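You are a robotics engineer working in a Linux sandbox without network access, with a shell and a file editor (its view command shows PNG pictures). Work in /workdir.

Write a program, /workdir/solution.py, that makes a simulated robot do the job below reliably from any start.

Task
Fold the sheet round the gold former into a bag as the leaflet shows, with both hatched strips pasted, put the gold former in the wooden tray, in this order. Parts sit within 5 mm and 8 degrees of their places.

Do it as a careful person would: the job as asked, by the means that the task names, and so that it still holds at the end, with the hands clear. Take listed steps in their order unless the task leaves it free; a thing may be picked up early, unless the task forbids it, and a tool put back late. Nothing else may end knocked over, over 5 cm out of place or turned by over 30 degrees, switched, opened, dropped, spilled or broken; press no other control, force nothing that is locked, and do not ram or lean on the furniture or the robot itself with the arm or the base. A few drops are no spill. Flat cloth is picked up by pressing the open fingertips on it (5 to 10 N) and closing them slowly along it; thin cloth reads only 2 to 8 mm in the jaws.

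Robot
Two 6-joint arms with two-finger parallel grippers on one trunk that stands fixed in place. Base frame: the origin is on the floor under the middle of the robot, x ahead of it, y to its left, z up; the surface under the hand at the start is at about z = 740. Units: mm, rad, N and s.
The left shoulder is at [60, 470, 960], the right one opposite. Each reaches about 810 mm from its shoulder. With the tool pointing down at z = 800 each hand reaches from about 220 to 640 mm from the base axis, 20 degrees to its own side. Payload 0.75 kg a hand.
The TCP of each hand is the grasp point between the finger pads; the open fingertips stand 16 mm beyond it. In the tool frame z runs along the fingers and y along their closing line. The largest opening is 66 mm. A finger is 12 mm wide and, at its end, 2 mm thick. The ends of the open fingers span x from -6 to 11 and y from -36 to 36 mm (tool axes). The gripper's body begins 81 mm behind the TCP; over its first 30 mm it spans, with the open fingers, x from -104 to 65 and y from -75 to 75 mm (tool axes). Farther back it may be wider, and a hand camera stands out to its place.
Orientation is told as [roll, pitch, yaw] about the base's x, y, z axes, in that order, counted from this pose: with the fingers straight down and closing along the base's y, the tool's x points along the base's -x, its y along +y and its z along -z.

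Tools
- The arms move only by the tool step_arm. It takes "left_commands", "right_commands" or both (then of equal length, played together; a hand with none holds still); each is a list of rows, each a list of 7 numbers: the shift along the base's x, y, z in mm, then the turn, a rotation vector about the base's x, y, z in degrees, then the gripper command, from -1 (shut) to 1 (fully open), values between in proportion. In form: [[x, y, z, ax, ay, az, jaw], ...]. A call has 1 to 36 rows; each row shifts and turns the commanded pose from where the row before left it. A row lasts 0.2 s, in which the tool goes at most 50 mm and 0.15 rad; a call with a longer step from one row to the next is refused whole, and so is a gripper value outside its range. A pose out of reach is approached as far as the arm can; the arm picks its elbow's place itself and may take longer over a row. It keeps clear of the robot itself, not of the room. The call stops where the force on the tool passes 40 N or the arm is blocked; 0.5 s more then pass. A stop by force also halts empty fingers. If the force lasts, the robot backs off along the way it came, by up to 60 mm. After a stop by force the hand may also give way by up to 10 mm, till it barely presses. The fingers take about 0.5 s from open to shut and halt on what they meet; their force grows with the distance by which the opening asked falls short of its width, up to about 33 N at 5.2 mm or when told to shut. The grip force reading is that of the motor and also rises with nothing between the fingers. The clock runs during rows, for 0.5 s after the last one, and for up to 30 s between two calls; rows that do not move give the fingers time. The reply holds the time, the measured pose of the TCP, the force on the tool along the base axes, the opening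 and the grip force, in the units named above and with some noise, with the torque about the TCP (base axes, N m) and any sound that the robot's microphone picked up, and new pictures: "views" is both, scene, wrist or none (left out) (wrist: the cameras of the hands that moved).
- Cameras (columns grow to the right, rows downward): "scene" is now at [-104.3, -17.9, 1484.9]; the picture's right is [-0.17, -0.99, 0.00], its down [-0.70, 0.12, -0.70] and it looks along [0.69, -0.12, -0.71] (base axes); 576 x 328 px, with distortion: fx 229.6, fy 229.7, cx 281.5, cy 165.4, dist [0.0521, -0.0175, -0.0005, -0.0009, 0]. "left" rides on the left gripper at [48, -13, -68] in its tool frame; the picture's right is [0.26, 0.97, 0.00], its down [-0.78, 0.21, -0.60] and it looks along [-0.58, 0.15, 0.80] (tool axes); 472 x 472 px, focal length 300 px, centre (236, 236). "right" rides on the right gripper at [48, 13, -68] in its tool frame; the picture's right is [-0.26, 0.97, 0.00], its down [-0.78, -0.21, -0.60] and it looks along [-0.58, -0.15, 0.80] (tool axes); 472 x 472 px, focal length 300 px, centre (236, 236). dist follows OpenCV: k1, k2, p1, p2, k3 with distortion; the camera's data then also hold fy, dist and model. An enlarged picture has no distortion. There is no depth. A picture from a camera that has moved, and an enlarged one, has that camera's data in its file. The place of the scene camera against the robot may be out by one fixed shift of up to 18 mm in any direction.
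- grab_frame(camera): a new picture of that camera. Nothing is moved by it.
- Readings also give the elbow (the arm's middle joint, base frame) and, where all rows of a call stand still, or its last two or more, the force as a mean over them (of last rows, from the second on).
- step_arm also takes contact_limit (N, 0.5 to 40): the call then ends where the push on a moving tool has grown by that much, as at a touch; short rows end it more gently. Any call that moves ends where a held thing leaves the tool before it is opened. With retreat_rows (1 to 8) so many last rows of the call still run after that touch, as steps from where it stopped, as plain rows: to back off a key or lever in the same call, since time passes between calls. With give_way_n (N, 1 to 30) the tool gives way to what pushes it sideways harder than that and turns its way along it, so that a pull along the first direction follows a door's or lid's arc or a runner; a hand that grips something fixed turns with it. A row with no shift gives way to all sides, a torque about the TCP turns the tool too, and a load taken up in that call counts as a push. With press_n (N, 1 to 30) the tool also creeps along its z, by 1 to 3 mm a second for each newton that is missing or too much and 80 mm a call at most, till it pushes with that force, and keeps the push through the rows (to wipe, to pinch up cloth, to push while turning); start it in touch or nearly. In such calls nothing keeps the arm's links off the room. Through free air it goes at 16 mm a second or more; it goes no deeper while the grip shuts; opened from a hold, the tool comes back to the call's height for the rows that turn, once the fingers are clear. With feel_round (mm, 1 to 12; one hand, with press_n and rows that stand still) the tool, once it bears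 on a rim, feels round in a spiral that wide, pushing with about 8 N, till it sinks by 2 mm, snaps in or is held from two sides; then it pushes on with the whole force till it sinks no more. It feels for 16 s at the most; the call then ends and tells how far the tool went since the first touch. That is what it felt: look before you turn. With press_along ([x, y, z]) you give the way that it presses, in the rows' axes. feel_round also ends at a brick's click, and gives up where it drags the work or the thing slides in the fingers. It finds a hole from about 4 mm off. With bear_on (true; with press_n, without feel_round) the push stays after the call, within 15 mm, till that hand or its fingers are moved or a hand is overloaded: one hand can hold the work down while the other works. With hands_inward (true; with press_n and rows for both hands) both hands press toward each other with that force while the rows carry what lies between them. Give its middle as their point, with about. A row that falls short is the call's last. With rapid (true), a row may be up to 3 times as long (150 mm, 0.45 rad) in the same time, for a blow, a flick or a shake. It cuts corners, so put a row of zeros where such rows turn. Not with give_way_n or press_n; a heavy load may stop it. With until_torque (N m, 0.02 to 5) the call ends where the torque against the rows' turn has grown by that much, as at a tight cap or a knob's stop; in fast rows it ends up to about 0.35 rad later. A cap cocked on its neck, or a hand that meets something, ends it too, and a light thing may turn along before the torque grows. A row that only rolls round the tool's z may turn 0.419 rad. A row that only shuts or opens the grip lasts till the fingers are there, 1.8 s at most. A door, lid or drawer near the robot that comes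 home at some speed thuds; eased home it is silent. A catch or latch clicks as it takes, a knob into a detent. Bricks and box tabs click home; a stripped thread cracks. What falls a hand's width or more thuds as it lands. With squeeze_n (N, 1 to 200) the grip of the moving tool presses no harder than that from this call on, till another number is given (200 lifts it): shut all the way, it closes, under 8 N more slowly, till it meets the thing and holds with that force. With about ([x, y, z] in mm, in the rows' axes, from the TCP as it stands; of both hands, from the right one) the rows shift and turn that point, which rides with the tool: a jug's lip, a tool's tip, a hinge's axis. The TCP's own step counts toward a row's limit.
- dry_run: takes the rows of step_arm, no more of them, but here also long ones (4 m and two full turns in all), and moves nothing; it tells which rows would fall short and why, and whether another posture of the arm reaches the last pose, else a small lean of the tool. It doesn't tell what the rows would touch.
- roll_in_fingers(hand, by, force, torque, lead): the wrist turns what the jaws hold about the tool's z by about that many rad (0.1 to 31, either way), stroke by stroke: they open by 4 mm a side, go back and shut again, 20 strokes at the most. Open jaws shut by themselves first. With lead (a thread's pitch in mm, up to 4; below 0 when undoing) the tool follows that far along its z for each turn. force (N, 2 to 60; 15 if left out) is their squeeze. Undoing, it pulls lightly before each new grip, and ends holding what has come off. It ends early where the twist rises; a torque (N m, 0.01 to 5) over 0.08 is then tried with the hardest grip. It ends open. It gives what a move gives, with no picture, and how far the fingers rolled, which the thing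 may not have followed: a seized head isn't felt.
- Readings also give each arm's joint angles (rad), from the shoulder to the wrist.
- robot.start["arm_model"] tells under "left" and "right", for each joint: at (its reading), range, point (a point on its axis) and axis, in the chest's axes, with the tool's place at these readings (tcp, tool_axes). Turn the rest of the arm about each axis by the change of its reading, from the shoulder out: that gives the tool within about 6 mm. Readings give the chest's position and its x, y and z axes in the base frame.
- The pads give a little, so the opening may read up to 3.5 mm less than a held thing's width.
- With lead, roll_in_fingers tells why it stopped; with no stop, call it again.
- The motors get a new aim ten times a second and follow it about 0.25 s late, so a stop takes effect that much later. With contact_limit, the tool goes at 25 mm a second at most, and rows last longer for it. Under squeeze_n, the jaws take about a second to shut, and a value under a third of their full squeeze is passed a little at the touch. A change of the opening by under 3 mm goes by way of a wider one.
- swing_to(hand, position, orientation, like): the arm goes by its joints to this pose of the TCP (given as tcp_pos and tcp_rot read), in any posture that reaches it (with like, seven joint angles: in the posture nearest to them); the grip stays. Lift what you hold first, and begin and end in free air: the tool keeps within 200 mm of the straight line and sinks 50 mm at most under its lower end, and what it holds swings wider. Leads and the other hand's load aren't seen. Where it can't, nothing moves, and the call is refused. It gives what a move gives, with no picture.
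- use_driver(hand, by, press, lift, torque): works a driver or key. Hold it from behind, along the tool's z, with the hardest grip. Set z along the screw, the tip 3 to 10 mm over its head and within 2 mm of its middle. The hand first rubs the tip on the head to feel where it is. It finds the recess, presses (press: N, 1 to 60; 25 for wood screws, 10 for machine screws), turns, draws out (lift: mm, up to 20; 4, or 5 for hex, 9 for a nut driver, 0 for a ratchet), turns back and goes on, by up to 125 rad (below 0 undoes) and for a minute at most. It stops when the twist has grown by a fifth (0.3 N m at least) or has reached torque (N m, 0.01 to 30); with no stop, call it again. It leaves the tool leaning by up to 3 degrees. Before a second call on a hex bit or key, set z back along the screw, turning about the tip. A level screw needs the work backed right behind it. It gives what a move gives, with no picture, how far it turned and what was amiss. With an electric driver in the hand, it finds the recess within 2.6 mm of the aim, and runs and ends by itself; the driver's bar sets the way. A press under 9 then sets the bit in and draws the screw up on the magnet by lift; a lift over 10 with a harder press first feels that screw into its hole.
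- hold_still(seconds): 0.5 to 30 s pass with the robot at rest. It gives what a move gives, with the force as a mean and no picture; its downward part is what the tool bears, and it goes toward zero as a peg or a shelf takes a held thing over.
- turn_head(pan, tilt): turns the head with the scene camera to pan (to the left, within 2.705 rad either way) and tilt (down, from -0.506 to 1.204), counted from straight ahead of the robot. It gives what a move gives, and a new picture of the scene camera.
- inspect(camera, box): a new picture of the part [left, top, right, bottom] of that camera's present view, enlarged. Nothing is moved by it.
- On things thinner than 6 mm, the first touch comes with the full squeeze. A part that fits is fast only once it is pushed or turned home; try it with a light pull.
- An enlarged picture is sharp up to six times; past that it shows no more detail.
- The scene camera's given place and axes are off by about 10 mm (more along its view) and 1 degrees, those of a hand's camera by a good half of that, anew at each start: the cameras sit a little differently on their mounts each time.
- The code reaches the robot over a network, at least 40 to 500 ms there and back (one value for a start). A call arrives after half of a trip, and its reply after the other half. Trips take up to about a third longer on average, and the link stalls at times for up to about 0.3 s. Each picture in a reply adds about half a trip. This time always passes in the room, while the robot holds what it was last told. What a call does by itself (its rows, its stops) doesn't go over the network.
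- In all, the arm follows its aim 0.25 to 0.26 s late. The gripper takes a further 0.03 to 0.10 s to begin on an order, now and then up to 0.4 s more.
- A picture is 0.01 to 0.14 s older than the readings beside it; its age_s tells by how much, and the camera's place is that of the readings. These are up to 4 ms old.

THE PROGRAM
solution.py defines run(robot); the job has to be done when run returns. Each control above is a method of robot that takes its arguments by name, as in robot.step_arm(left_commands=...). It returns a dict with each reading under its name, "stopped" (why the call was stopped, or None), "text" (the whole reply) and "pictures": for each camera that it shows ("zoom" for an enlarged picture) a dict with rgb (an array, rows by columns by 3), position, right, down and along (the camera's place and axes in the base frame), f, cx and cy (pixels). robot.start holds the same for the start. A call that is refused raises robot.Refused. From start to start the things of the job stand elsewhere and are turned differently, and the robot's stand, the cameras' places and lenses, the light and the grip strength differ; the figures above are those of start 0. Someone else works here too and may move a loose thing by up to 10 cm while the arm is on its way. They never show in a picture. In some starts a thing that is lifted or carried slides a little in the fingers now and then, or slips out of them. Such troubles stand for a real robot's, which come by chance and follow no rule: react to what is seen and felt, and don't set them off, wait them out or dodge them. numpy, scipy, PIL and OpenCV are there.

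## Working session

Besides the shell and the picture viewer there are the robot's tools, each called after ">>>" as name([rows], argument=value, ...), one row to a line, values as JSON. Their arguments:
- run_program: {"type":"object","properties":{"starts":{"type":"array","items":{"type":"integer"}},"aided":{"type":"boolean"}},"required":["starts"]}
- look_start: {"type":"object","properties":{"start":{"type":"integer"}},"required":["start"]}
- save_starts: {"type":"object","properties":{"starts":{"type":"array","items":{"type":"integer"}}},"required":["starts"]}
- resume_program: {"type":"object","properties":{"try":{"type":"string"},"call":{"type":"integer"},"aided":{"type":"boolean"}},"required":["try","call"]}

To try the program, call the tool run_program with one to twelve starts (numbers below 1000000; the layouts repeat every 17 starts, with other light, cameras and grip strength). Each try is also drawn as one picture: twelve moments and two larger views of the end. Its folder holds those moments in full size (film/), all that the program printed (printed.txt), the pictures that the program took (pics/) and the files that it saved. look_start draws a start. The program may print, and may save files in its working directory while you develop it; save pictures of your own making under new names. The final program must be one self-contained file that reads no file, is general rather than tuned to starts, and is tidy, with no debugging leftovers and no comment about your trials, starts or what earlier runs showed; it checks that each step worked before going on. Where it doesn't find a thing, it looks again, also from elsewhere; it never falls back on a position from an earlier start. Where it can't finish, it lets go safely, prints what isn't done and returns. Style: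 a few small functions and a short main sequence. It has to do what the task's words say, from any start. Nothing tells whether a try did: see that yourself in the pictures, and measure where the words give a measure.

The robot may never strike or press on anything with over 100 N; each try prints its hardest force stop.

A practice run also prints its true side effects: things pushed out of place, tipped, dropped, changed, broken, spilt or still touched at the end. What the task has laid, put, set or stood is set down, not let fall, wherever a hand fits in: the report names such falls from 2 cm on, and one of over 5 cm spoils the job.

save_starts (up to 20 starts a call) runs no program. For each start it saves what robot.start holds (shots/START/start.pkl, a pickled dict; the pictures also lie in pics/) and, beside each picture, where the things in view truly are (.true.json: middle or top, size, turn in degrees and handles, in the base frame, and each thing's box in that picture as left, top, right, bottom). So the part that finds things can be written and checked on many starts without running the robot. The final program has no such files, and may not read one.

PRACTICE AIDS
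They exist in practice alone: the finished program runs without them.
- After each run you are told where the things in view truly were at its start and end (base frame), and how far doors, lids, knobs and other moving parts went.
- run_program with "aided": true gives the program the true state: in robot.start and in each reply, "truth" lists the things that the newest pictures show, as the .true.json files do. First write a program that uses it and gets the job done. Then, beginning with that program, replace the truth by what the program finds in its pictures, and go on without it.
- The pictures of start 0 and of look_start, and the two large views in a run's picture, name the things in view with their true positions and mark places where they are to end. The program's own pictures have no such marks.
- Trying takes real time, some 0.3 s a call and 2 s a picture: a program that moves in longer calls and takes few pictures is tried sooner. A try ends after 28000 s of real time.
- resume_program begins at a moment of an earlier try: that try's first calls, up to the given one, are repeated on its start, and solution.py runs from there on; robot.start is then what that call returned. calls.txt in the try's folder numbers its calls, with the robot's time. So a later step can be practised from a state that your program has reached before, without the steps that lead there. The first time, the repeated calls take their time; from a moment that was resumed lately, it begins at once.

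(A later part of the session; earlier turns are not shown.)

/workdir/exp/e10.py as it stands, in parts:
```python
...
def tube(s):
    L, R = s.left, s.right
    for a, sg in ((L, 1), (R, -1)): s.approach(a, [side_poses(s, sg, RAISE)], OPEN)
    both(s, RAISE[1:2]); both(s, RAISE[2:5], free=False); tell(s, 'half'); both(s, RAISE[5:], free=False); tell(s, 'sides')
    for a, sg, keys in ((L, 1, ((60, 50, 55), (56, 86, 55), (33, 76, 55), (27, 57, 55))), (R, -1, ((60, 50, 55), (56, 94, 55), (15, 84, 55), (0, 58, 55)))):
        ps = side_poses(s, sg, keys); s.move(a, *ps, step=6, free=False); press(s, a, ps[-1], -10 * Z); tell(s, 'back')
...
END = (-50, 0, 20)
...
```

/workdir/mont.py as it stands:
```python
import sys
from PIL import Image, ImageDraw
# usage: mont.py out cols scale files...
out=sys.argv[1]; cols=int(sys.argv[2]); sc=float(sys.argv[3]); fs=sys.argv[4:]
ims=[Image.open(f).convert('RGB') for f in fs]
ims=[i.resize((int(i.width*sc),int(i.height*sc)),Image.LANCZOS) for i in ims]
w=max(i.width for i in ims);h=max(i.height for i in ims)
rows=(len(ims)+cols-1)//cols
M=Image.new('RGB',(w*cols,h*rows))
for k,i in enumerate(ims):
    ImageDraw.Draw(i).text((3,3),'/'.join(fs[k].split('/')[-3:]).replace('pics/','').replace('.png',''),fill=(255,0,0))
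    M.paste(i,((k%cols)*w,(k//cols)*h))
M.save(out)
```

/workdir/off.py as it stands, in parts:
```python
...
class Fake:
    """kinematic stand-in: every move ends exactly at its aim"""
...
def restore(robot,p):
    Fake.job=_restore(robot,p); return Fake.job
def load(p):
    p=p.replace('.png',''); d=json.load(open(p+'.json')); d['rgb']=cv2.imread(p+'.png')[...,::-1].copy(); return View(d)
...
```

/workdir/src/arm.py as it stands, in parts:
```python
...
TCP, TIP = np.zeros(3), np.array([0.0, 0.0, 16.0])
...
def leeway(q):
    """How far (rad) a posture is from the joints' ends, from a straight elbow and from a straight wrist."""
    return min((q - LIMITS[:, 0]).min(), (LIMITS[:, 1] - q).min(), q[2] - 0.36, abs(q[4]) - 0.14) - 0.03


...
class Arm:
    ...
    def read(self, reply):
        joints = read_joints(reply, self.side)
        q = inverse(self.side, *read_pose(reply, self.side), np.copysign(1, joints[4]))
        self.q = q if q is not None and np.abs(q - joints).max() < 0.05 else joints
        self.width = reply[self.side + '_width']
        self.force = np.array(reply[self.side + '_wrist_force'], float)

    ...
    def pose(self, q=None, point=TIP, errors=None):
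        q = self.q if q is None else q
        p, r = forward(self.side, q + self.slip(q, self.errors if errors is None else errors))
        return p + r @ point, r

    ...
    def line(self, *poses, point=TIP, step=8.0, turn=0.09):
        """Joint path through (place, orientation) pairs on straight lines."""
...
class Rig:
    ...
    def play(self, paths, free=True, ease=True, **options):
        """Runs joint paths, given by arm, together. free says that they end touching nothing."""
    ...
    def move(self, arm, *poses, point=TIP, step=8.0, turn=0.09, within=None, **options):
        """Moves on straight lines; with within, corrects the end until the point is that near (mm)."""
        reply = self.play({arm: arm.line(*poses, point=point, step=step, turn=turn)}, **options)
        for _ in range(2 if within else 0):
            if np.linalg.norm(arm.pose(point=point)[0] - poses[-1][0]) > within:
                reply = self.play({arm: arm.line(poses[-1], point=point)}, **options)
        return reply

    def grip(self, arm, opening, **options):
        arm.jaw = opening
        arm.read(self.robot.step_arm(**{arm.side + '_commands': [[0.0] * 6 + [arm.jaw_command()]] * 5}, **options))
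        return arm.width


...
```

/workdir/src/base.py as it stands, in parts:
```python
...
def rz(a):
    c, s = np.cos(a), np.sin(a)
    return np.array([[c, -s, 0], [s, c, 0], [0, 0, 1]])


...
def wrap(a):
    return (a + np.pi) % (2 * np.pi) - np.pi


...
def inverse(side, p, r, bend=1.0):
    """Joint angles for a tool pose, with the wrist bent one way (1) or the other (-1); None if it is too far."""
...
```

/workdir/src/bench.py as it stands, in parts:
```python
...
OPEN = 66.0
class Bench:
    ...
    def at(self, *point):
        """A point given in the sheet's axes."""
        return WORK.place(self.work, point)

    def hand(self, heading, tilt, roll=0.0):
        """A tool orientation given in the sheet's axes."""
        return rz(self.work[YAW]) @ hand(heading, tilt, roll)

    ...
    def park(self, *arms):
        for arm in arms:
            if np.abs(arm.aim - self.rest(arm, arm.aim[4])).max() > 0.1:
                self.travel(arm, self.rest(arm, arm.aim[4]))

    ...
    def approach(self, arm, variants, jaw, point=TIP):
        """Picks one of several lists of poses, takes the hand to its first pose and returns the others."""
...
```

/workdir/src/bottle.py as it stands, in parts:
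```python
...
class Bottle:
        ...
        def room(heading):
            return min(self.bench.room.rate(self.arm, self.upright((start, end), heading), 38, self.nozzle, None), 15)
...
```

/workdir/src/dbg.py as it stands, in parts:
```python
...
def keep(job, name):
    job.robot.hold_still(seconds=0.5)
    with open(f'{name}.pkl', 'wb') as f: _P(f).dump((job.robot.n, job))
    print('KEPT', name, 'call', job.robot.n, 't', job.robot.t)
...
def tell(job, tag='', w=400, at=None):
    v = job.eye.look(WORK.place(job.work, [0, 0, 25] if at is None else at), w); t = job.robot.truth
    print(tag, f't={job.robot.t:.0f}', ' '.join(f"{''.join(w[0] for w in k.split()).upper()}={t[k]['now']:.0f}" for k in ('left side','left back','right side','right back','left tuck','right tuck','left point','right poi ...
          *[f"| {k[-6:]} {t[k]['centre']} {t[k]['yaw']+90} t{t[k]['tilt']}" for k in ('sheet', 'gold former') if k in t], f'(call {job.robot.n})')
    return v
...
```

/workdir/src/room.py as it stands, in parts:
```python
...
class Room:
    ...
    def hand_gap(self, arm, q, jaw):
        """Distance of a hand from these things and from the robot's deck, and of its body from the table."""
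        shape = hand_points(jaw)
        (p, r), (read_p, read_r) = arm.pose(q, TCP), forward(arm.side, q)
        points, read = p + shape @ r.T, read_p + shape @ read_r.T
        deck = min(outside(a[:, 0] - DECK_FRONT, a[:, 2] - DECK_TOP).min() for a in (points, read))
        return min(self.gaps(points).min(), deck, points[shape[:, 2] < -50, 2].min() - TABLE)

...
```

```bash
cd /workdir && cat exp/e10.py exp/r.py off.py mk.sh; cat exp/e9.py; ls start0 start0/pics; cat start0/pics/000_scene.json | head -c 1500
```

```text
U = np.array([1., 0, 0])
def side_poses(s, sign, keys): return [(s.at(0, sign * v - 0.6, z), s.hand(-90 * sign, t)) for v, z, t in keys]
RAISE = ((174, 70, 42), (165, 14, 42), (149, 12, 42), (141, 38, 42), (120, 66, 46), (86, 76, 52), (54, 44, 55))
def both(s, keys, **kw):
    s.rig.play({a: a.line(*side_poses(s, sg, keys), step=6) for a, sg in ((s.left, 1), (s.right, -1))}, **kw)
def press(s, arm, pose, f):
    arm.push = np.array(f, float); s.move(arm, pose, free=False, ease=False); print('press', arm.pose()[0] - pose[0], arm.force)
def tube(s):
    L, R = s.left, s.right
    for a, sg in ((L, 1), (R, -1)): s.approach(a, [side_poses(s, sg, RAISE)], OPEN)
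    both(s, RAISE[1:2]); both(s, RAISE[2:5], free=False); tell(s, 'half'); both(s, RAISE[5:], free=False); tell(s, 'sides')
    for a, sg, keys in ((L, 1, ((60, 50, 55), (56, 86, 55), (33, 76, 55), (27, 57, 55))), (R, -1, ((60, 50, 55), (56, 94, 55), (15, 84, 55), (0, 58, 55)))):
        ps = side_poses(s, sg, keys); s.move(a, *ps, step=6, free=False); press(s, a, ps[-1], -10 * Z); tell(s, 'back')
def lift(s, arm, d=(0, 0, 25)):
    arm.push = 0 * Z; p, r = arm.pose(); s.move(arm, (p + rz(s.work[YAW]) @ d, r))
def tuck(s, arm, sign):
    P = ((-102, 85, 70), (-102, 66, 26), (-98, 45, 26), (-95, 30, 26))
    ps = s.approach(arm, [[(s.at(u, sign * v, z), s.hand(-h * sign, 54)) for u, v, z in P] for h in (65, 72, 80, 85)], 0)
    s.move(arm, ps[0]); s.move(arm, *ps[1:], step=4, free=False); print(arm.pose()[0] - ps[-1][0]); tell(s, 'tuck in', at=END)
    s.move(arm, *ps[-2::-1], free=False); s.park(arm); tell(s, 'tuck out', at=END)
END = (-50, 0, 20)
def hold(s, arm, sign, u=20, v=12, f=15, t=45):
    ps = s.approach(arm, [[(s.at(u, sign * v, z), s.hand(-90 * sign, t)) for z in (85, 55.5)]], OPEN)
    s.move(arm, ps[0], free=False); press(s, arm, ps[0], -f * Z)
def run(robot):
    s = restore(robot, '/workdir/runs/028_start0/tube.pkl'); L = s.left; R = s.right; s.room.back = 690
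    ps = s.approach(L, [[(s.at(122, 0, z), s.hand(0, 0)) for z in (90, 26)]], 60, TCP); s.move(L, ps[0], point=TCP, within=1.5); s.grip(L, 0); H = L.pose()
    def squeeze(ps, f):
        s.move(R, *ps, step=5, free=False)
        R.push = f * U; L.push = -f * 0.6 * U - 8 * Z
        try: s.rig.play({R: R.line(ps[-1]), L: L.line(H)}, free=False, ease=False)
        except Trouble as e: print(e)
        print(f, R.pose()[0] - ps[-1][0], R.force, L.force); tell(s, 'in', 500); L.push = R.push = 0 * Z
        s.rig.play({R: R.line(*ps[::-1]), L: L.line(H)}, free=False); tell(s, 'out', 500)
    P = ((-102, 85, 70), (-102, 66, 24), (-98, 45, 24), (-90, 34, 24))
    ps = s.approach(R, [[(s.at(u, -v, z), s.hand(72, 54)) for u, v, z in P]], 0)
    for f in (8, 12, 16, 22): squeeze(ps, f)
    lift(s, R, (0, -10, 60))
    ps = [(s.at(u, 22, z), s.hand(35, 28, -35)) for u, z in ((-110, 80), (-108, 58), (-102, 42), (-95, 34), (-85, 34), (-83, 41))]
    s.rig.play({R: swing(R.aim, R.solve(*ps[0]))})
    for f in (18, 26, 34): squeeze(ps, f)
    s.rig.play({R: swing(R.aim, R.solve(s.at(-50, -20, 90), s.hand(90, 50)))}); s.move(R, (s.at(-40, -38, 56), s.hand(90, 50)), free=False); press(s, R, R.pose(), -8 * Z)
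    s.move(L, (H[0] + 15 * U, H[1]), free=False); tell(s, 'drawn', 500)
import re,sys,time,json
exec(open('solution.py').read())
class Fake:
    """kinematic stand-in: every move ends exactly at its aim"""
    start={}; Refused=Exception; job=None
    def reply(s,**k):
        r={'stopped':None,'time':0}
        for a in (s.job.left,s.job.right):
            q=np.delete(k['like'],2) if k.get('hand')==a.side else a.aim; p,R=forward(a.side,q); h=a.side
            r.update({h+'_tcp_pos':p,h+'_tcp_rot':Rotation.from_matrix(R@DOWN).as_euler('xyz'),h+'_joint angles':np.insert(q,2,0),h+'_width':a.jaw or 30,h+'_wrist_force':[0,0,0]})
        return r
    step_arm=swing_to=hold_still=reply
_restore=restore
def restore(robot,p):
    Fake.job=_restore(robot,p); return Fake.job
def load(p):
    p=p.replace('.png',''); d=json.load(open(p+'.json')); d['rgb']=cv2.imread(p+'.png')[...,::-1].copy(); return View(d)
if __name__=='__main__' and sys.argv[0]=='off.py':
    tell=keep=lambda *a,**k:None
    _p=print; print=lambda *a,**k:None
    run(Fake()); _p('ok')
#!/bin/bash
cd /workdir; cat src/base.py src/arm.py src/vision.py src/survey.py src/room.py src/bench.py src/bottle.py src/dbg.py "$@" > solution.py
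def bearing(arm, place):
    d = place - SHOULDER[arm.side]
    return np.degrees(np.arctan2(d[1], d[0]))
def viewpoints(arm, target, count):
    options = []
    for a, tilt, roll, far in np.random.default_rng(0).uniform([-50, 0, -95, 190], [50, 58, 95, 300], (800, 4)):
        r = hand(bearing(arm, target) + a, tilt, roll)
        tip = target - r @ (arm.mount[1] @ unit([0, -0.3, 1]) * far + arm.mount[0] - TIP)
        q = arm.solve(tip, r, margin=0.15)
        if q is not None and tip[2] > (920 if (tip - 120 * r[:, 2])[1] > 280 else 850) and 290 < tip[0] < 520:
            options.append(q)
    options = np.array(options) ; w = np.array([2, 2, 2, 1, 1.5, 0.7])
    chosen = [options.mean(0)]
    for _ in range(count):
        chosen.append(options[np.linalg.norm((options[:, None] - chosen) * w, axis=2).min(1).argmax()])
    return sorted(chosen[1:], key=lambda q: q[5])
class Job:
    def __init__(s, robot):
        s.robot = robot; s.rig = Rig(robot); s.L, s.R = s.rig.left, s.rig.right
        s.park(s.L, s.R); s.eye = Eye(robot); s.survey = Survey(s.rig, s.eye)
    def park(s, *arms):
        s.rig.play({a: a.swing(a.solve(np.array([330, SHOULDER[a.side][1], 1070.]), DOWN)) for a in arms})
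    def find(s):
        v = s.eye.look(np.array([400, 110, 750.]), 1250)
        sco, p = locate(v, v.gold, [WORK.FORMER[:8] - [7.7, 0, 0]], np.radians(np.arange(0, 180, 5)))
        v = s.eye.look(np.array([p[0], p[1], 760]), 560); fits = []
        for yaw in (p[2], p[2] - np.pi):
            st = FLAT.copy(); st[:3] = p[0] - 7.7 * np.cos(yaw), p[1] - 7.7 * np.sin(yaw), yaw
            fits.append(Fit(v, WORK, st, np.r_[10, 10, .1, np.zeros(12)]).refine((10, 6), (COLOUR,)).refine((5, 3)))
        s.work = max(fits, key=lambda f: f.share).state; print('found', sco, [f.share for f in fits], s.work[:3] * [1, 1, 57.3]); return v
    def calibrate(s, *todo):
        v = s.find(); sv = s.survey; sv.new_station(s.work); sv.add(s.eye, None, sight_work(v, s.work, .02, 15))
        for arm, n in todo:
            pics = []
            for q in viewpoints(arm, WORK.place(s.work, [0, 0, 35]), n):
                pics.append(s.rig.play({arm: arm.swing(q)}, views='wrist')['pictures'][arm.side])
                v = View(pics[-1]); v.pos, v.axes = arm.camera(arm.q, arm.errors); s.work[:3] = sv.station
                f = sight_work(v, s.work, .06, 10, arm.pose()[0]); print(round(f.share, 2), f.x[-3:], end=' ')
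                if f.share > .65: sv.add(arm, arm.q, f)
            f = sight_fingers(arm, pics); print('fingers', f.share, f.x[-3:])
            if f.share > .6: sv.add(arm, None, f)
            s.park(arm)
        s.work[:3] = sv.station; print('station', s.work[:3] * [1, 1, 57.3])
    def W(s, *p): return WORK.place(s.work, p)
    def H(s, h, t, r=0): return rz(s.work[YAW]) @ hand(h, t, r)
    def goto(s, arm, p, r, point=TIP): return s.rig.play({arm: arm.swing(arm.solve(p, r, point))})
    def things(s):
        v = s.eye.look(np.array([400, 110, 750.]), 1250); out = []
        for model, yaws, w in ((HOLDER, [0], 300), (TRAY, np.radians(np.arange(-90, 90, 5)), 560)):
            sco, p = locate(v, v.wood, [model.points[b] for b, _ in model.bodies], yaws)
            f = Fit(s.eye.look(np.array([p[0], p[1], 780]), w), model, p, [12, 12, .1 * (model is TRAY)]).refine((20, 10, 5, 3)); print('thing', sco, p, f.state, f.share); out.append(f.state)
        s.holder, s.tray = out
    def paste(s, strips=('side', 'bottom')):
        g, L = s.rig, s.L; O = np.zeros(3); b = np.array([*s.holder[:2], 855.]); R = hand(bearing(L, b) - 10, 28); L.jaw = 66
        s.goto(L, b + 70 * Z, R, O); g.move(L, (b, R), point=O, step=6, within=1.5); print('bottle', g.grip(L, 0))
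        p, r = L.pose(point=O); N = (np.array([*s.holder[:2], 758.]) - p) @ r; N[1] = 0; home = p + r @ N
        g.move(L, (home + 105 * Z, r), point=N, free=False)
        _, (r2, a2, n2) = WORK.wing(s.work, -1); U = np.array([1., 0, 0])
        lines = {'side': [r2 + 50.6 * a2 + u * U for u in (72, -66)], 'bottom': [WORK.bottom(s.work, 31.5, v) for v in (-26, 26)]}
        for k in strips:
            a, c = (s.W(*p) for p in lines[k]); R2 = rz(np.radians(bearing(L, a) - bearing(L, b) + 10)) @ r
            g.move(L, (np.r_[a[:2], 860], R2), point=N, step=16); g.move(L, (a + 14 * Z, R2), point=N, within=1.5)
            g.move(L, (a - 2.5 * Z, R2), point=N, step=3, free=False); print(L.pose(point=N)[0] - a); tell(s, 'down')
            g.move(L, (c - 2.5 * Z, R2), point=N, step=5, free=False); print(L.pose(point=N)[0] - c); tell(s, 'drawn')
            g.move(L, (np.r_[c[:2], 860], R2), point=N)
        g.move(L, (home + 100 * Z, r), point=N, step=16); g.move(L, (home + 62 * Z, r), point=N, within=1.5); g.move(L, (home + 2 * Z, r), point=N, step=5, free=False)
        g.grip(L, 66); g.move(L, (b + 80 * Z, R), point=O); s.park(L); tell(s, 'pasted', 480)
start0:
pics

start0/pics:
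000_left.json
000_left.png
000_right.json
000_right.png
000_scene.json
000_scene.png
{"position": [-104.3, -17.9, 1484.9], "right": [-0.1716, -0.9852, 0.0], "down": [-0.7019, 0.1223, -0.7017], "along": [0.6913, -0.1204, -0.7125], "f": 229.6, "cx": 281.5, "cy": 165.4, "fy": 229.7, "dist": [0.0521, -0.0175, -0.0005, -0.0009, 0], "model": "radial", "age_s": 0.019}
```

View /workdir/pics/m1.png

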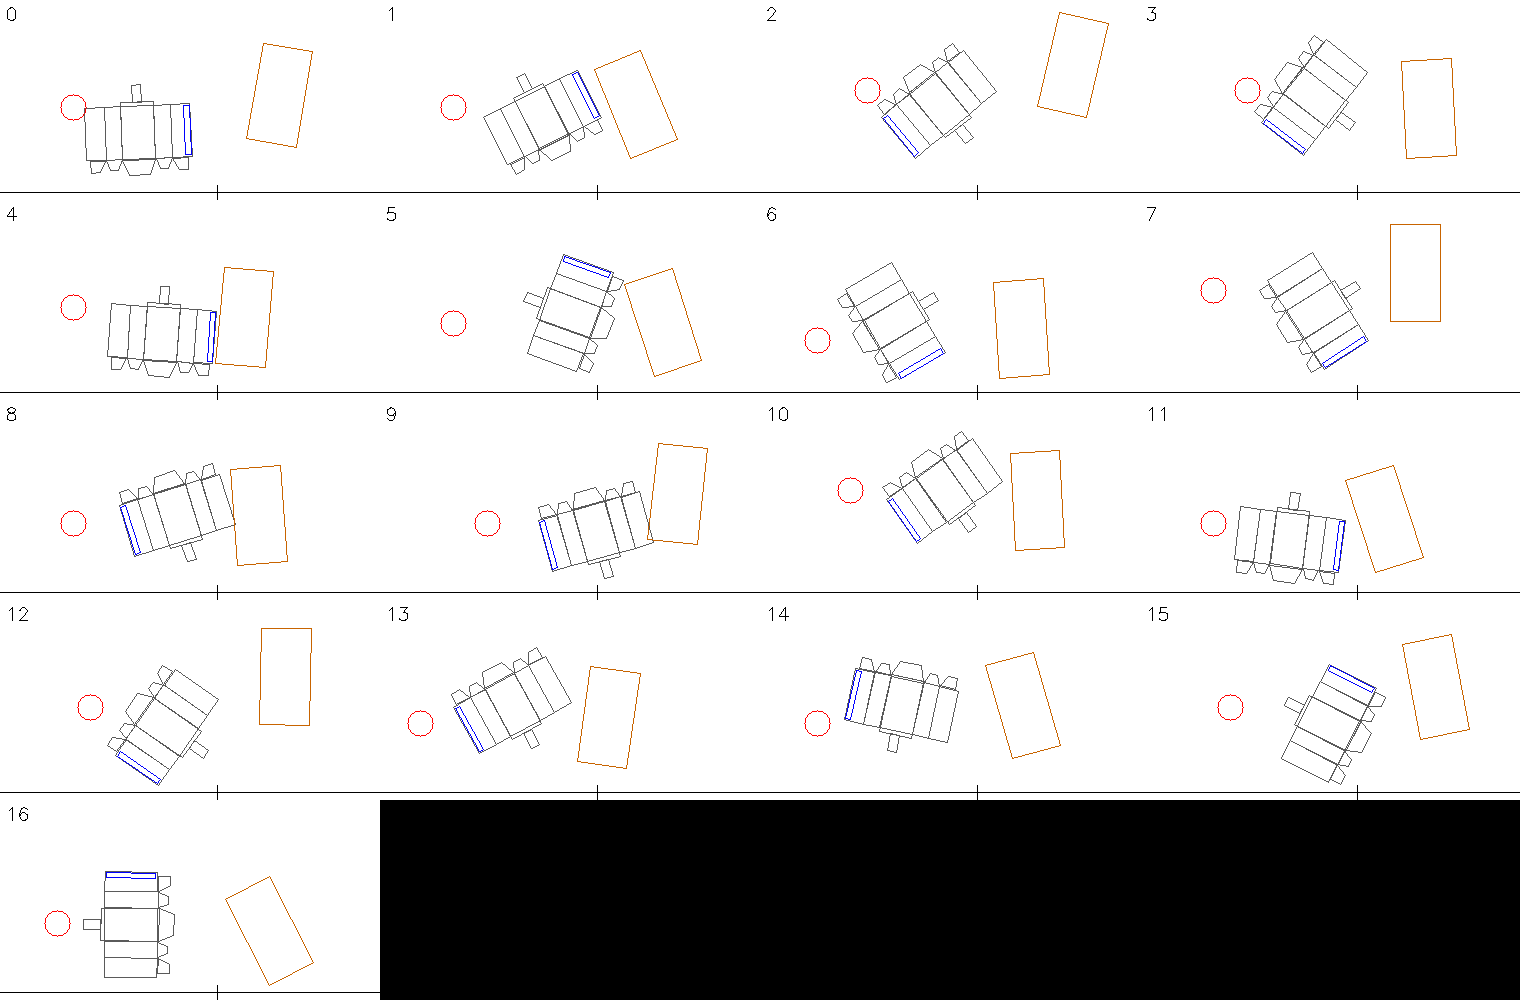

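View /workdir/start0/pics/000_scene.png

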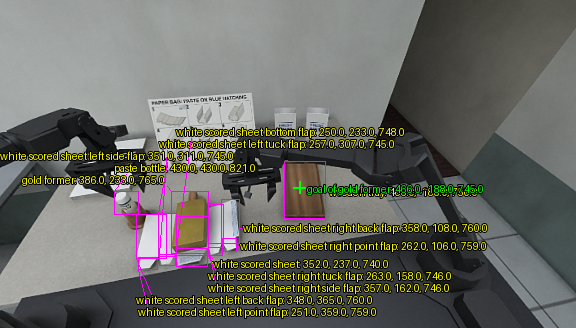

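```bash
cd /workdir && ls runs | tr '\n' ' '; ls runs/037_start0 runs/037_start0/pics | tr '\n' ' '; cat runs/037_start0/printed.txt | cut -c1-260; ls pics
```

```text
002_start0 003_start0 004_start4 005_start4 006_start4 007_start4 008_start4 009_start4 010_start5 010_start8 010_start9 011_start5 012_start8 013_start0 014_start0 015_start0 016_start0 017_start0 018_start0 019_start0 020_start0 021_start0 022_start0 023_start0 024_start0 025_start0 026_start0 027_start0 028_start0 029_start0 030_start0 031_start0 032_start0 033_start0 034_start0 035_start0 036_start0 037_start0 runs/037_start0: calls.txt film film.png pics printed.txt solution.py  runs/037_start0/pics: 164_zoom.json 164_zoom.png 167_zoom.json 167_zoom.png 170_zoom.json 170_zoom.png 172_zoom.json 172_zoom.png 175_zoom.json 175_zoom.png 177_zoom.json 177_zoom.png 180_zoom.json 180_zoom.png 183_zoom.json 183_zoom.png 8 [ 3.1 -2.2 -1.3] [-5.5 -5.6 -0.8] [ 3.8 -0.1  2.2]
in t=384 LS=91 LB=90 RS=90 RB=90 LT=-0 RT=74 LP=0 RP=0 B=16 | sheet [389.0, 103.0, 741.0] 2.0 t0 | former [423.0, 104.0, 766.0] 2.0 t0 (call 123)
out t=387 LS=91 LB=90 RS=90 RB=90 LT=-0 RT=37 LP=0 RP=0 B=16 | sheet [391.0, 104.0, 741.0] 2.0 t0 | former [424.0, 104.0, 766.0] 2.0 t0 (call 125)
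12 [ 3.3 -2.1 -2.3] [-7.7 -5.7 -1.4] [ 20.5 -12.1   6.1]
in t=391 LS=91 LB=90 RS=90 RB=90 LT=-0 RT=76 LP=0 RP=0 B=16 | sheet [389.0, 103.0, 741.0] 2.0 t0 | former [423.0, 104.0, 765.0] 2.0 t0 (call 128)
out t=394 LS=91 LB=90 RS=90 RB=90 LT=-0 RT=40 LP=0 RP=0 B=16 | sheet [390.0, 103.0, 741.0] 2.0 t0 | former [423.0, 104.0, 766.0] 2.0 t0 (call 130)
16 [ 3.5 -2.1 -2.9] [-10.9  -5.7  -0.1] [18.4 -8.1  3.4]
in t=398 LS=91 LB=90 RS=91 RB=90 LT=-0 RT=77 LP=0 RP=0 B=16 | sheet [389.0, 104.0, 741.0] 2.0 t0 | former [422.0, 105.0, 765.0] 2.0 t0 (call 133)
out t=400 LS=91 LB=90 RS=91 RB=90 LT=-0 RT=47 LP=0 RP=0 B=16 | sheet [391.0, 103.0, 741.0] 2.0 t0 | former [423.0, 104.0, 765.0] 2.0 t0 (call 135)
22 [ 5.2 -3.4 -1.7] [-13.   -7.   -1.3] [21.3 -9.1  3.9]
in t=405 LS=91 LB=90 RS=91 RB=90 LT=-0 RT=85 LP=0 RP=0 B=16 | sheet [389.0, 104.0, 742.0] 3.0 t1 | former [422.0, 106.0, 766.0] 3.0 t1 (call 138)
out t=407 LS=91 LB=90 RS=91 RB=90 LT=-0 RT=80 LP=0 RP=0 B=16 | sheet [394.0, 101.0, 747.0] 3.0 t1 | former [427.0, 103.0, 771.0] 3.0 t1 (call 140)
Traceback (most recent call last):
  File "solution.py", line 1199, in run
    s.rig.play({R: swing(R.aim, R.solve(*ps[0]))})
    ~~~~~~~~~~^^^^^^^^^^^^^^^^^^^^^^^^^^^^^^^^^^^^
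  File "solution.py", line 264, in play
    raise Trouble(f'the {arm.side} arm left its path')
<run_path>.Trouble: the right arm left its path
m1.png
```

```bash
cd /workdir && ls runs/002_start0/pics runs/003_start0/pics runs/004_start4/pics | tr '\n' ' '; python - <<'E'
import json,glob
f=sorted(glob.glob('shots/0/pics/*scene*.true.json'))
print(f)
for t in json.load(open(f[0])): print({k:v for k,v in t.items() if k!='box'})
E
```

```text
runs/002_start0/pics: 000_left.json 000_left.png 000_right.json 000_right.png 000_scene.json 000_scene.png 001_zoom.json 001_zoom.png 002_zoom.json 002_zoom.png 003_zoom.json 003_zoom.png  runs/003_start0/pics: 000_left.json 000_left.png 000_right.json 000_right.png 000_scene.json 000_scene.png 002_zoom.json 002_zoom.png 003_zoom.json 003_zoom.png 004_zoom.json 004_zoom.png 005_zoom.json 005_zoom.png 006_zoom.json 006_zoom.png 007_zoom.json 007_zoom.png 008_left.json 008_left.png 008_scene.json 008_scene.png 009_zoom.json 009_zoom.png 010_zoom.json 010_zoom.png 011_zoom.json 011_zoom.png 012_zoom.json 012_zoom.png  runs/004_start4/pics: 000_left.json 000_left.png 000_right.json 000_right.png 000_scene.json 000_scene.png 006_left.json 006_left.png 007_zoom.json 007_zoom.png 008_left.json 008_left.png 009_zoom.json 009_zoom.png 012_left.json 012_left.png 014_zoom.json 014_zoom.png 015_left.json 015_left.png 016_zoom.json 016_zoom.png ['shots/0/pics/000_scene.true.json']Traceback (most recent call last):
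  File "<stdin>", line 4, in <module>
AttributeError: 'str' object has no attribute 'items'
```

```bash
cd /workdir && python - <<'E'
import json,glob
d=json.load(open('shots/0/pics/000_scene.true.json'))
print(d.keys())
for k,v in d.items():
    if isinstance(v,list):
        for t in v:
            if isinstance(t,dict) and ('flap' not in t['name'] or 'bottom' in t['name']): print({k:v for k,v in t.items() if k!='box'})
    else: print(k,v)
E
python mont.py pics/m1.png 2 1 runs/003_start0/pics/00[2-3]_zoom.png runs/003_start0/pics/009_zoom.png runs/003_start0/pics/010_zoom.png
```

```text
dict_keys(['time_s', 'things'])
time_s 0.0
{'name': 'white scored sheet', 'centre': [352.0, 237.0, 740.0], 'size': [100.0, 163.0, 1.0], 'yaw': -88.0, 'tilt': 0, 'foot_top_z': [740.0, 741.0]}
{'name': 'gold former', 'centre': [386.0, 238.0, 765.0], 'size': [98.0, 222.0, 48.0], 'yaw': -88.0, 'tilt': 0, 'foot_top_z': [741.0, 789.0]}
{'name': 'tray', 'top': [466.0, -188.0, 745.0], 'size': [138.0, 278.0], 'yaw': -100.0}
{'name': 'paste bottle', 'centre': [430.0, 430.0, 821.0], 'size': [38.0, 38.0, 126.0], 'yaw': -90.0, 'tilt': 0, 'foot_top_z': [758.0, 884.0]}
{'name': 'white scored sheet bottom flap', 'centre': [250.0, 233.0, 748.0], 'handles': [[233.0, 232.0, 754.0]], 'moves': 'turns', 'axis': [-0.04, 1.0, 0.0], 'pivot': [271.0, 233.0, 740.0], 'now': 19.9, 'shut_open': [90.0, 0.0]}
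{'name': 'wooden tray', 'centre': [466.0, -188.0, 750.0], 'size': [150.0, 290.0, 20.0], 'yaw': -100.0, 'tilt': 0, 'foot_top_z': [740.0, 760.0]}
```

View /workdir/pics/m1.png

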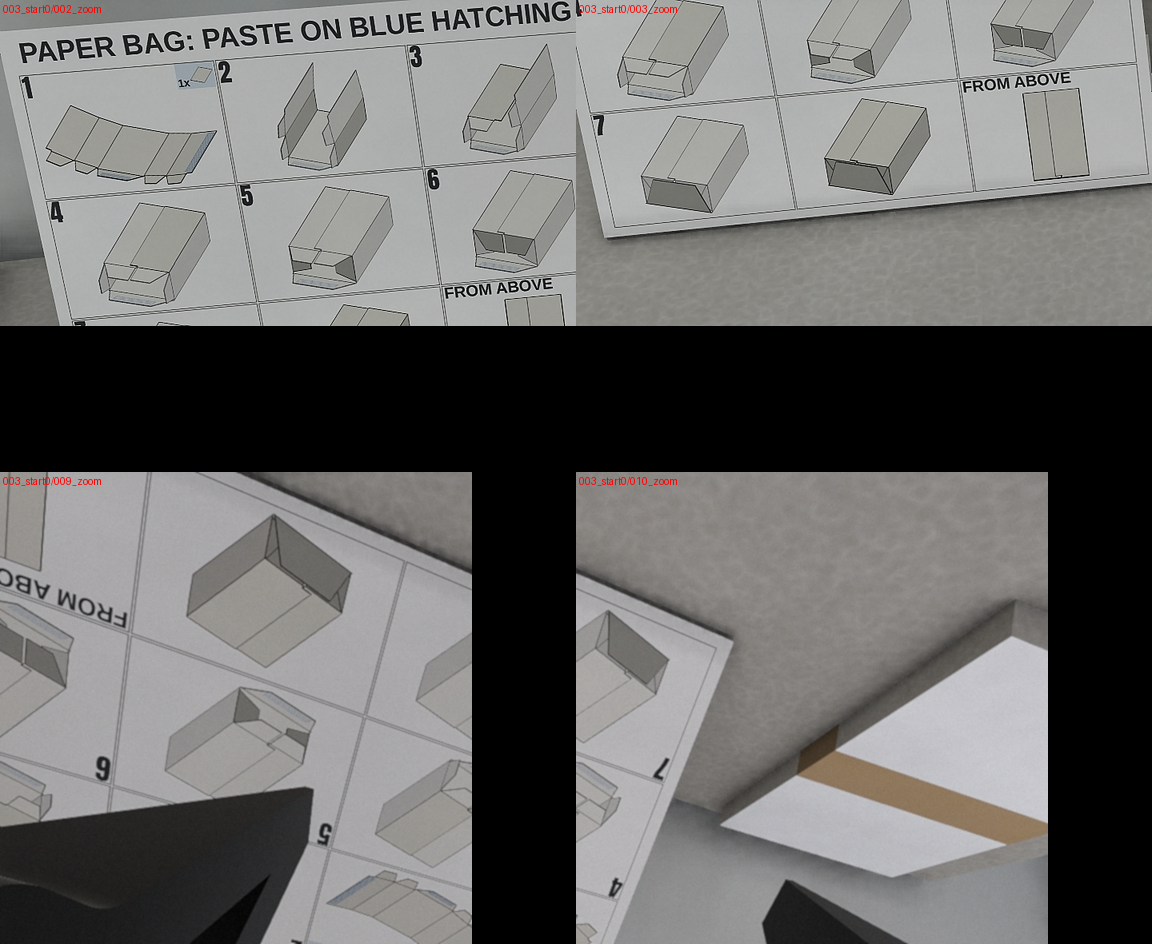

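```bash
cd /workdir
cat > exp/e11.py <<'E'
def true_work(s):
    t = s.robot.truth; c = t['sheet']['centre']; f = t['gold former']['centre']; w = s.work.copy()
    a = np.radians(t['sheet']['yaw'] + 90)
    if np.cos(a) * (f[0] - c[0]) + np.sin(a) * (f[1] - c[1]) < 0: a = wrap(a + np.pi)
    w[:3] = c[0], c[1], a; w[FORMER_U] = np.cos(a) * (f[0] - c[0]) + np.sin(a) * (f[1] - c[1]) - 33.7
    for k, n in zip(range(6, 15), ('left side','left back','left tuck','left point','right side','right back','right tuck','right point','bottom')):
        if n in t: w[k] = np.radians(t[n]['now'])
    return w
E
cat > exp/r.py <<'E'
def run(robot):
    s = restore(robot, '/workdir/runs/028_start0/tube.pkl'); L = s.left; R = s.right; s.room.back = 690
    ps = s.approach(L, [[(s.at(122, 0, z), s.hand(0, 0)) for z in (90, 26)]], 60, TCP); s.move(L, ps[0], point=TCP, within=1.5); s.grip(L, 0)
    a, b = s.work[:3].copy(), np.array([370, 160, np.radians(-78)]); ps = []
    for k in np.linspace(0, 1, 9):
        s.work[:3] = a + (b - a) * k; ps.append((s.at(122, 0, 31), s.hand(0, 0)))
    s.move(L, *ps, (s.at(122, 0, 26), s.hand(0, 0)), point=TCP, free=False); s.grip(L, 60); s.move(L, (s.at(122, 0, 90), s.hand(0, 0)), point=TCP); s.park(L)
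    tell(s, 'turned', 500)
    if s.robot.truth: s.work = true_work(s)
    ps = s.approach(R, [[(s.at(122, 0, z), s.hand(180, 35)) for z in (90, 26)]], 60, TCP); s.move(R, ps[0], point=TCP, within=1.5); print(s.grip(R, 0))
    tell(s, 'gripped', 500); keep(s, 'braced')
E
./mk.sh exp/e10.py exp/e11.py exp/r.py && python off.py
```

```text
ok
```

>>> resume_program(try="028_start0", call=113, aided=true)

```text
start 0: the program crashed; ended at 387 s after 11 calls; force stops 0; side effects: none; picture: runs/038_start0/film.png
truly, at the start (base frame, mm): white scored sheet middle [352.0, 237.0, 740.0], turned -88.0 degrees; gold former middle [386.0, 238.0, 765.0], turned -88.0 degrees; tray top [466.0, -188.0, 745.0], turned -100.0 degrees; white scored sheet right point flap middle [262.0, 106.0, 759.0], turned to -0.0 degrees (shut 90.0, open 0.0); white scored sheet right back flap middle [358.0, 108.0, 760.0], turned to 6.4 degrees (shut 90.0, open 0.0); paste bottle middle [430.0, 430.0, 821.0], turned -90.0 degrees; white scored sheet right tuck flap middle [263.0, 158.0, 746.0], turned to -0.0 degrees (shut 90.0, open 0.0); white scored sheet right side flap middle [357.0, 162.0, 746.0], turned to 11.4 degrees (shut 90.0, open 0.0); white scored sheet left back flap middle [348.0, 365.0, 760.0], turned to 6.4 degrees (shut 90.0, open 0.0); white scored sheet left point flap middle [251.0, 359.0, 759.0], turned to -0.0 degrees (shut 90.0, open 0.0); white scored sheet left side flap middle [351.0, 311.0, 745.0], turned to 11.4 degrees (shut 90.0, open 0.0); white scored sheet left tuck flap middle [257.0, 307.0, 745.0], turned to -0.0 degrees (shut 90.0, open 0.0); white scored sheet bottom flap middle [250.0, 233.0, 748.0], turned to 19.9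 degrees (shut 90.0, open 0.0); wooden tray middle [466.0, -188.0, 750.0], turned -100.0 degrees
truly, at the end (base frame, mm): gold former middle [380.0, 123.0, 765.0], turned -166.0 degrees; tray top [466.0, -188.0, 745.0], turned -100.0 degrees; paste bottle middle [428.0, 430.0, 821.0], turned -90.0 degrees; white scored sheet left point flap middle [369.0, 253.0, 790.0], turned to -0.0 degrees (shut 90.0, open 0.0); white scored sheet right point flap middle [329.0, 243.0, 791.0], turned to -0.0 degrees (shut 90.0, open 0.0); white scored sheet left tuck flap middle [398.0, 257.0, 765.0], turned to -0.0 degrees (shut 90.0, open 0.0); white scored sheet bottom flap middle [347.0, 255.0, 747.0], turned to 16.6 degrees (shut 90.0, open 0.0); white scored sheet right tuck flap middle [302.0, 233.0, 766.0], turned to -0.0 degrees (shut 90.0, open 0.0); white scored sheet left back flap middle [391.0, 159.0, 790.0], turned to 89.6 degrees (shut 90.0, open 0.0); white scored sheet right back flap middle [354.0, 150.0, 791.0], turned to 90.5 degrees (shut 90.0, open 0.0); white scored sheet left side flap middle [421.0, 166.0, 766.0], turned to 91.2 degrees (shut 90.0, open 0.0)
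truly, parts that move: white scored sheet right point flap turns from 90 (shut) to 0 (open) degrees: -0 at the start, -0 to -0 on the way, -0 at the end; white scored sheet right back flap turns from 90 (shut) to 0 (open) degrees: 6.4 at the start, 6.4 to 90.5 on the way, 90.5 at the end; white scored sheet right tuck flap turns from 90 (shut) to 0 (open) degrees: -0 at the start, -0 to -0 on the way, -0 at the end; white scored sheet right side flap turns from 90 (shut) to 0 (open) degrees: 11.4 at the start, 11.4 to 11.4 on the way, 11.4 at the end; white scored sheet left back flap turns from 90 (shut) to 0 (open) degrees: 6.4 at the start, 6.4 to 89.6 on the way, 89.6 at the end; white scored sheet left point flap turns from 90 (shut) to 0 (open) degrees: -0 at the start, -0 to -0 on the way, -0 at the end; white scored sheet left side flap turns from 90 (shut) to 0 (open) degrees: 11.4 at the start, 11.4 to 91.2 on the way, 91.2 at the end; white scored sheet left tuck flap turns from 90 (shut) to 0 (open) degrees: -0 at the start, -0 to -0 on the way, -0 at the end
turned t=387 LS=91 LB=90 RB=90 LT=-0 RT=-0 LP=-0 RP=-0 B=17 | former [380.0, 123.0, 765.0] -76.0 t0 (call 124)
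Traceback (most recent call last):
  File "solution.py", line 1200, in run
    if s.robot.truth: s.work = true_work(s)
                               ~~~~~~~~~^^^
  File "solution.py", line 1185, in true_work
    t = s.robot.truth; c = t['sheet']['centre']; f = t['gold former']['centre']; w = s.work.copy()
                           ~^^^^^^^^^
KeyError: 'sheet'
```

```bash
cd /workdir && cat > exp/e11.py <<'E'
def true_work(s):
    t = s.robot.truth; f = np.array(t['gold former']['centre'][:2]); w = s.work.copy()
    a = np.radians(t['gold former']['yaw'] + 90); u = np.array([np.cos(a), np.sin(a)])
    if 'bottom' in t:
        c = np.array(t['bottom']['pivot'][:2])
        if u @ (f - c) < 0: a = wrap(a + np.pi); u = -u
        c = c + 81.3 * u
    else:
        if np.cos(a - w[2]) < 0: a = wrap(a + np.pi); u = -u
        c = f - 33.7 * u
    w[:3] = c[0], c[1], a; w[FORMER_U] = u @ (f - c) - 33.7
    for k, n in zip(range(6, 15), ('left side','left back','left tuck','left point','right side','right back','right tuck','right point','bottom')):
        if n in t: w[k] = np.radians(t[n]['now'])
    return w
E
./mk.sh exp/e10.py exp/e11.py exp/r.py && python off.py
```

```text
ok
```

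>>> resume_program(try="028_start0", call=113, aided=true)

```text
start 0: the program ran to its end; ended at 403 s after 18 calls; force stops 0; side effects: bg former is still touched; picture: runs/039_start0/film.png
truly, at the start (base frame, mm): white scored sheet middle [352.0, 237.0, 740.0], turned -88.0 degrees; gold former middle [386.0, 238.0, 765.0], turned -88.0 degrees; tray top [466.0, -188.0, 745.0], turned -100.0 degrees; white scored sheet right point flap middle [262.0, 106.0, 759.0], turned to -0.0 degrees (shut 90.0, open 0.0); white scored sheet right back flap middle [358.0, 108.0, 760.0], turned to 6.4 degrees (shut 90.0, open 0.0); paste bottle middle [430.0, 430.0, 821.0], turned -90.0 degrees; white scored sheet right tuck flap middle [263.0, 158.0, 746.0], turned to -0.0 degrees (shut 90.0, open 0.0); white scored sheet right side flap middle [357.0, 162.0, 746.0], turned to 11.4 degrees (shut 90.0, open 0.0); white scored sheet left back flap middle [348.0, 365.0, 760.0], turned to 6.4 degrees (shut 90.0, open 0.0); white scored sheet left point flap middle [251.0, 359.0, 759.0], turned to -0.0 degrees (shut 90.0, open 0.0); white scored sheet left side flap middle [351.0, 311.0, 745.0], turned to 11.4 degrees (shut 90.0, open 0.0); white scored sheet left tuck flap middle [257.0, 307.0, 745.0], turned to -0.0 degrees (shut 90.0, open 0.0); white scored sheet bottom flap middle [250.0, 233.0, 748.0], turned to 19.9 degrees (shut 90.0, open 0.0); wooden tray middle [466.0, -188.0, 750.0], turned -100.0 degrees
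truly, at the end (base frame, mm): gold former middle [382.0, 122.0, 765.0], turned -166.0 degrees; tray top [466.0, -188.0, 745.0], turned -100.0 degrees; white scored sheet left back flap middle [392.0, 158.0, 790.0], turned to 89.6 degrees (shut 90.0, open 0.0); white scored sheet right back flap middle [355.0, 149.0, 791.0], turned to 90.4 degrees (shut 90.0, open 0.0); white scored sheet right side flap middle [326.0, 141.0, 766.0], turned to 90.4 degrees (shut 90.0, open 0.0); white scored sheet left side flap middle [422.0, 165.0, 766.0], turned to 91.2 degrees (shut 90.0, open 0.0); white scored sheet right tuck flap middle [304.0, 232.0, 766.0], turned to -0.0 degrees (shut 90.0, open 0.0); white scored sheet left tuck flap middle [400.0, 255.0, 766.0], turned to -0.0 degrees (shut 90.0, open 0.0); white scored sheet left point flap middle [371.0, 252.0, 790.0], turned to 0.0 degrees (shut 90.0, open 0.0); white scored sheet right point flap middle [331.0, 242.0, 791.0], turned to -0.0 degrees (shut 90.0, open 0.0); white scored sheet bottom flap middle [350.0, 254.0, 747.0], turned to 16.6 degrees (shut 90.0, open 0.0); wooden tray middle [466.0, -188.0, 750.0], turned -100.0 degrees; paste bottle middle [428.0, 430.0, 821.0], turned -90.0 degrees; leaflet middle [763.0, 179.0, 873.0], turned -92.0 degrees
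truly, parts that move: white scored sheet right point flap turns from 90 (shut) to 0 (open) degrees: -0 at the start, -0 to -0 on the way, -0 at the end; white scored sheet right back flap turns from 90 (shut) to 0 (open) degrees: 6.4 at the start, 6.4 to 90.5 on the way, 90.4 at the end; white scored sheet right tuck flap turns from 90 (shut) to 0 (open) degrees: -0 at the start, -0 to -0 on the way, -0 at the end; white scored sheet right side flap turns from 90 (shut) to 0 (open) degrees: 11.4 at the start, 11.4 to 90.4 on the way, 90.4 at the end; white scored sheet left back flap turns from 90 (shut) to 0 (open) degrees: 6.4 at the start, 6.4 to 89.6 on the way, 89.6 at the end; white scored sheet left point flap turns from 90 (shut) to 0 (open) degrees: -0 at the start, -0 to -0 on the way, 0 at the end; white scored sheet left side flap turns from 90 (shut) to 0 (open) degrees: 11.4 at the start, 11.4 to 91.2 on the way, 91.2 at the end; white scored sheet left tuck flap turns from 90 (shut) to 0 (open) degrees: -0 at the start, -0 to -0 on the way, -0 at the end
turned t=386 LS=91 LB=90 RB=90 LT=-0 RT=-0 LP=-0 RP=-0 B=17 | former [381.0, 121.0, 765.0] -77.0 t0 (call 123)
27.5
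gripped t=402 LS=91 LB=90 RS=90 RB=90 LT=-0 RT=-0 LP=0 RP=-0 B=17 | former [382.0, 122.0, 765.0] -76.0 t0 (call 130)
KEPT braced call 131 t 402.9
```

```bash
cd /workdir && cat >> exp/e11.py <<'E'
BL = np.array([3., 34.3, 16])
def blade(s, keys, t=55): return [(s.at(*k), s.hand(0, t, 90)) for k in keys]
def stroke(s, keys, f, tag, wait=0, H=None):
    L, R = s.left, s.right; u = rz(s.work[YAW])[:, 0]; ps = blade(s, keys)
    s.move(L, *ps, point=BL, step=5, free=False)
    for g in f:
        L.push = g * u; R.push = -0.8 * g * u - 3 * Z
        try: s.rig.play({L: L.line(ps[-1], point=BL), R: [s.H]}, free=False, ease=False)
        except Trouble as e: print(e)
        if wait: s.robot.hold_still(seconds=wait)
        print(g, (L.pose(point=BL)[0] - ps[-1][0]) @ rz(s.work[YAW]), L.force @ rz(s.work[YAW]), R.force @ rz(s.work[YAW])); tell(s, tag + ' in', 330, END)
        L.push = 0 * Z; R.push = -3 * Z
        s.rig.play({L: L.line((ps[-1][0] - 25 * u, ps[-1][1]), point=BL), R: [s.H]}, free=False); tell(s, tag + ' out', 330, END)
E
cat > exp/r.py <<'E'
def run(robot):
    s = restore(robot, '/workdir/runs/039_start0/braced.pkl'); L = s.left; R = s.right; s.H = R.aim
    if s.robot.truth: s.work = true_work(s)
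    ps = s.approach(L, [blade(s, [(-100, 72, 80), (-100, 72, 26)])], OPEN, BL); s.move(L, *ps, point=BL)
    stroke(s, [(-98, 50, 26), (-92, 43, 26), (-79, 42, 26)], (22, 30), 'LT')
    s.move(L, *blade(s, [(-122, 40, 28), (-122, -72, 28), (-100, -72, 26)]), point=BL)
    stroke(s, [(-98, -50, 26), (-93, -40, 26), (-79, -34, 26)], (22, 30), 'RT')
    s.move(L, *blade(s, [(-124, -30, 28), (-124, 25, 66), (-100, 25, 62)]), point=BL)
    stroke(s, [(-98, 25, 48), (-92, 25, 43), (-80.5, 25, 43)], (22, 30), 'LP')
    s.move(L, *blade(s, [(-100, 25, 62), (-100, -25, 62)]), point=BL)
    stroke(s, [(-98, -25, 48), (-92, -25, 40), (-80.5, -25, 35)], (22, 30), 'RP')
    keep(s, 'points')
E
./mk.sh exp/e10.py exp/e11.py exp/r.py && python off.py
```

```text
Traceback (most recent call last):
  File "/workdir/off.py", line 21, in <module>
    run(Fake()); _p('ok')
    ~~~^^^^^^^^
  File "<string>", line 1214, in run
  File "<string>", line 894, in approach
Trouble: no room for the left hand
```

```bash
cd /workdir && cat > t.py <<'E'
exec(open('off.py').read())
s = restore(Fake(), '/workdir/runs/039_start0/braced.pkl'); L = s.left
print(s.work[:3], s.room.holder)
for roll in (90,-90):
  for h in (0,15,30):
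    for k in [(-100, 72, 26),(-122,-72,28),(-80,0,30),(-142,0,3)]:
        p=s.at(*k); r=s.hand(h,55,roll); B=BL*[1,np.sign(roll),1]
        for b in (1,-1):
            q=inverse('left',p-r@B,r,b); print(roll,h,k,b,np.degrees(q).round(),round(leeway(q),2),round(s.room.hand_gap(L,q,66)),end=' | ')
        print()
E
python t.py
```

```text
[373.3 153.8  -1.3] [423.5 432.    0. ]
90 0 (-100, 72, 26) 1 [  8.  30. 124.  92.  50. -58.] 0.66 -11 | 90 0 (-100, 72, 26) -1 [  8.  30. 124. -88. -50. 122.] 0.66 -12 | 
90 0 (-122, -72, 28) 1 [ 18.  21. 153. 117.  52. -84.] 0.4 15 | 90 0 (-122, -72, 28) -1 [ 18.  21. 153. -63. -52.  96.] 0.4 15 | 
90 0 (-80, 0, 30) 1 [ 18.  25. 136. 107.  47. -68.] 0.66 27 | 90 0 (-80, 0, 30) -1 [ 18.  25. 136. -73. -47. 112.] 0.66 22 | 
90 0 (-142, 0, 3) 1 [  5.  30. 141. 102.  53. -79.] 0.62 -14 | 90 0 (-142, 0, 3) -1 [  5.  30. 141. -78. -53. 101.] 0.62 -12 | 
90 15 (-100, 72, 26) 1 [ 12.  27. 132. 115.  44. -67.] 0.59 -4 | 90 15 (-100, 72, 26) -1 [ 12.  27. 132. -65. -44. 113.] 0.59 -7 | 
90 15 (-122, -72, 28) 1 [ 27.  21. 159. 145.  55. -90.] 0.3 6 | 90 15 (-122, -72, 28) -1 [ 27.  21. 159. -35. -55.  90.] 0.3 6 | 
90 15 (-80, 0, 30) 1 [ 24.  23. 143. 134.  45. -78.] 0.58 15 | 90 15 (-80, 0, 30) -1 [ 24.  23. 143. -46. -45. 102.] 0.58 13 | 
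90 15 (-142, 0, 3) 1 [ 10.  29. 148. 126.  53. -87.] 0.49 -5 | 90 15 (-142, 0, 3) -1 [ 10.  29. 148. -54. -53.  93.] 0.49 -7 | 
90 30 (-100, 72, 26) 1 [ 18.  26. 138. 143.  41. -78.] 0.52 -8 | 90 30 (-100, 72, 26) -1 [ 18.  26. 138. -37. -41. 102.] 0.54 -6 | 
90 30 (-122, -72, 28) 1 [ 41.  21. 162. 174.  58. -90.] -0.02 -2 | 90 30 (-122, -72, 28) -1 [ 41.  21. 162.  -6. -58.  90.] 0.25 -3 | 
90 30 (-80, 0, 30) 1 [ 33.  22. 147. 163.  44. -86.] 0.18 42 | 90 30 (-80, 0, 30) -1 [ 33.  22. 147. -17. -44.  94.] 0.51 40 | 
90 30 (-142, 0, 3) 1 [ 19.  29. 153. 153.  57. -91.] 0.36 13 | 90 30 (-142, 0, 3) -1 [ 19.  29. 153. -27. -57.  89.] 0.4 15 | 
-90 0 (-100, 72, 26) 1 [  9.  30. 125.  93.  50. 121.] 0.67 -6 | -90 0 (-100, 72, 26) -1 [  9.  30. 125. -87. -50. -59.] 0.67 -9 | 
-90 0 (-122, -72, 28) 1 [ 19.  21. 154. 119.  53.  95.] 0.38 -4 | -90 0 (-122, -72, 28) -1 [ 19.  21. 154. -61. -53. -85.] 0.38 -4 | 
-90 0 (-80, 0, 30) 1 [ 18.  25. 138. 108.  47. 111.] 0.66 41 | -90 0 (-80, 0, 30) -1 [ 18.  25. 138. -72. -47. -69.] 0.66 41 | 
-90 0 (-142, 0, 3) 1 [  6.  30. 142. 103.  53. 100.] 0.6 19 | -90 0 (-142, 0, 3) -1 [  6.  30. 142. -77. -53. -80.] 0.6 18 | 
-90 15 (-100, 72, 26) 1 [ 13.  27. 133. 117.  44. 112.] 0.59 21 | -90 15 (-100, 72, 26) -1 [ 13.  27. 133. -63. -44. -68.] 0.59 15 | 
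-90 15 (-122, -72, 28) 1 [ 29.  21. 160. 147.  55.  90.] 0.28 -4 | -90 15 (-122, -72, 28) -1 [ 29.  21. 160. -33. -55. -90.] 0.28 -4 | 
-90 15 (-80, 0, 30) 1 [ 25.  23. 144. 135.  45. 102.] 0.57 29 | -90 15 (-80, 0, 30) -1 [ 25.  23. 144. -45. -45. -78.] 0.57 29 | 
-90 15 (-142, 0, 3) 1 [ 11.  29. 149. 128.  53.  92.] 0.48 0 | -90 15 (-142, 0, 3) -1 [ 11.  29. 149. -52. -53. -88.] 0.48 0 | 
-90 30 (-100, 72, 26) 1 [ 20.  25. 138. 145.  41. 101.] 0.5 28 | -90 30 (-100, 72, 26) -1 [ 20.  25. 138. -35. -41. -79.] 0.54 26 | 
-90 30 (-122, -72, 28) 1 [ 43.  21. 162. 177.  58.  90.] -0.06 -4 | -90 30 (-122, -72, 28) -1 [ 43.  21. 162.  -3. -58. -90.] 0.24 -4 | 
-90 30 (-80, 0, 30) 1 [ 34.  22. 147. 165.  44.  94.] 0.15 26 | -90 30 (-80, 0, 30) -1 [ 34.  22. 147. -15. -44. -86.] 0.51 26 | 
-90 30 (-142, 0, 3) 1 [ 21.  29. 154. 154.  57.  89.] 0.33 -2 | -90 30 (-142, 0, 3) -1 [ 21.  29. 154. -26. -57. -91.] 0.39 -2 | 
```

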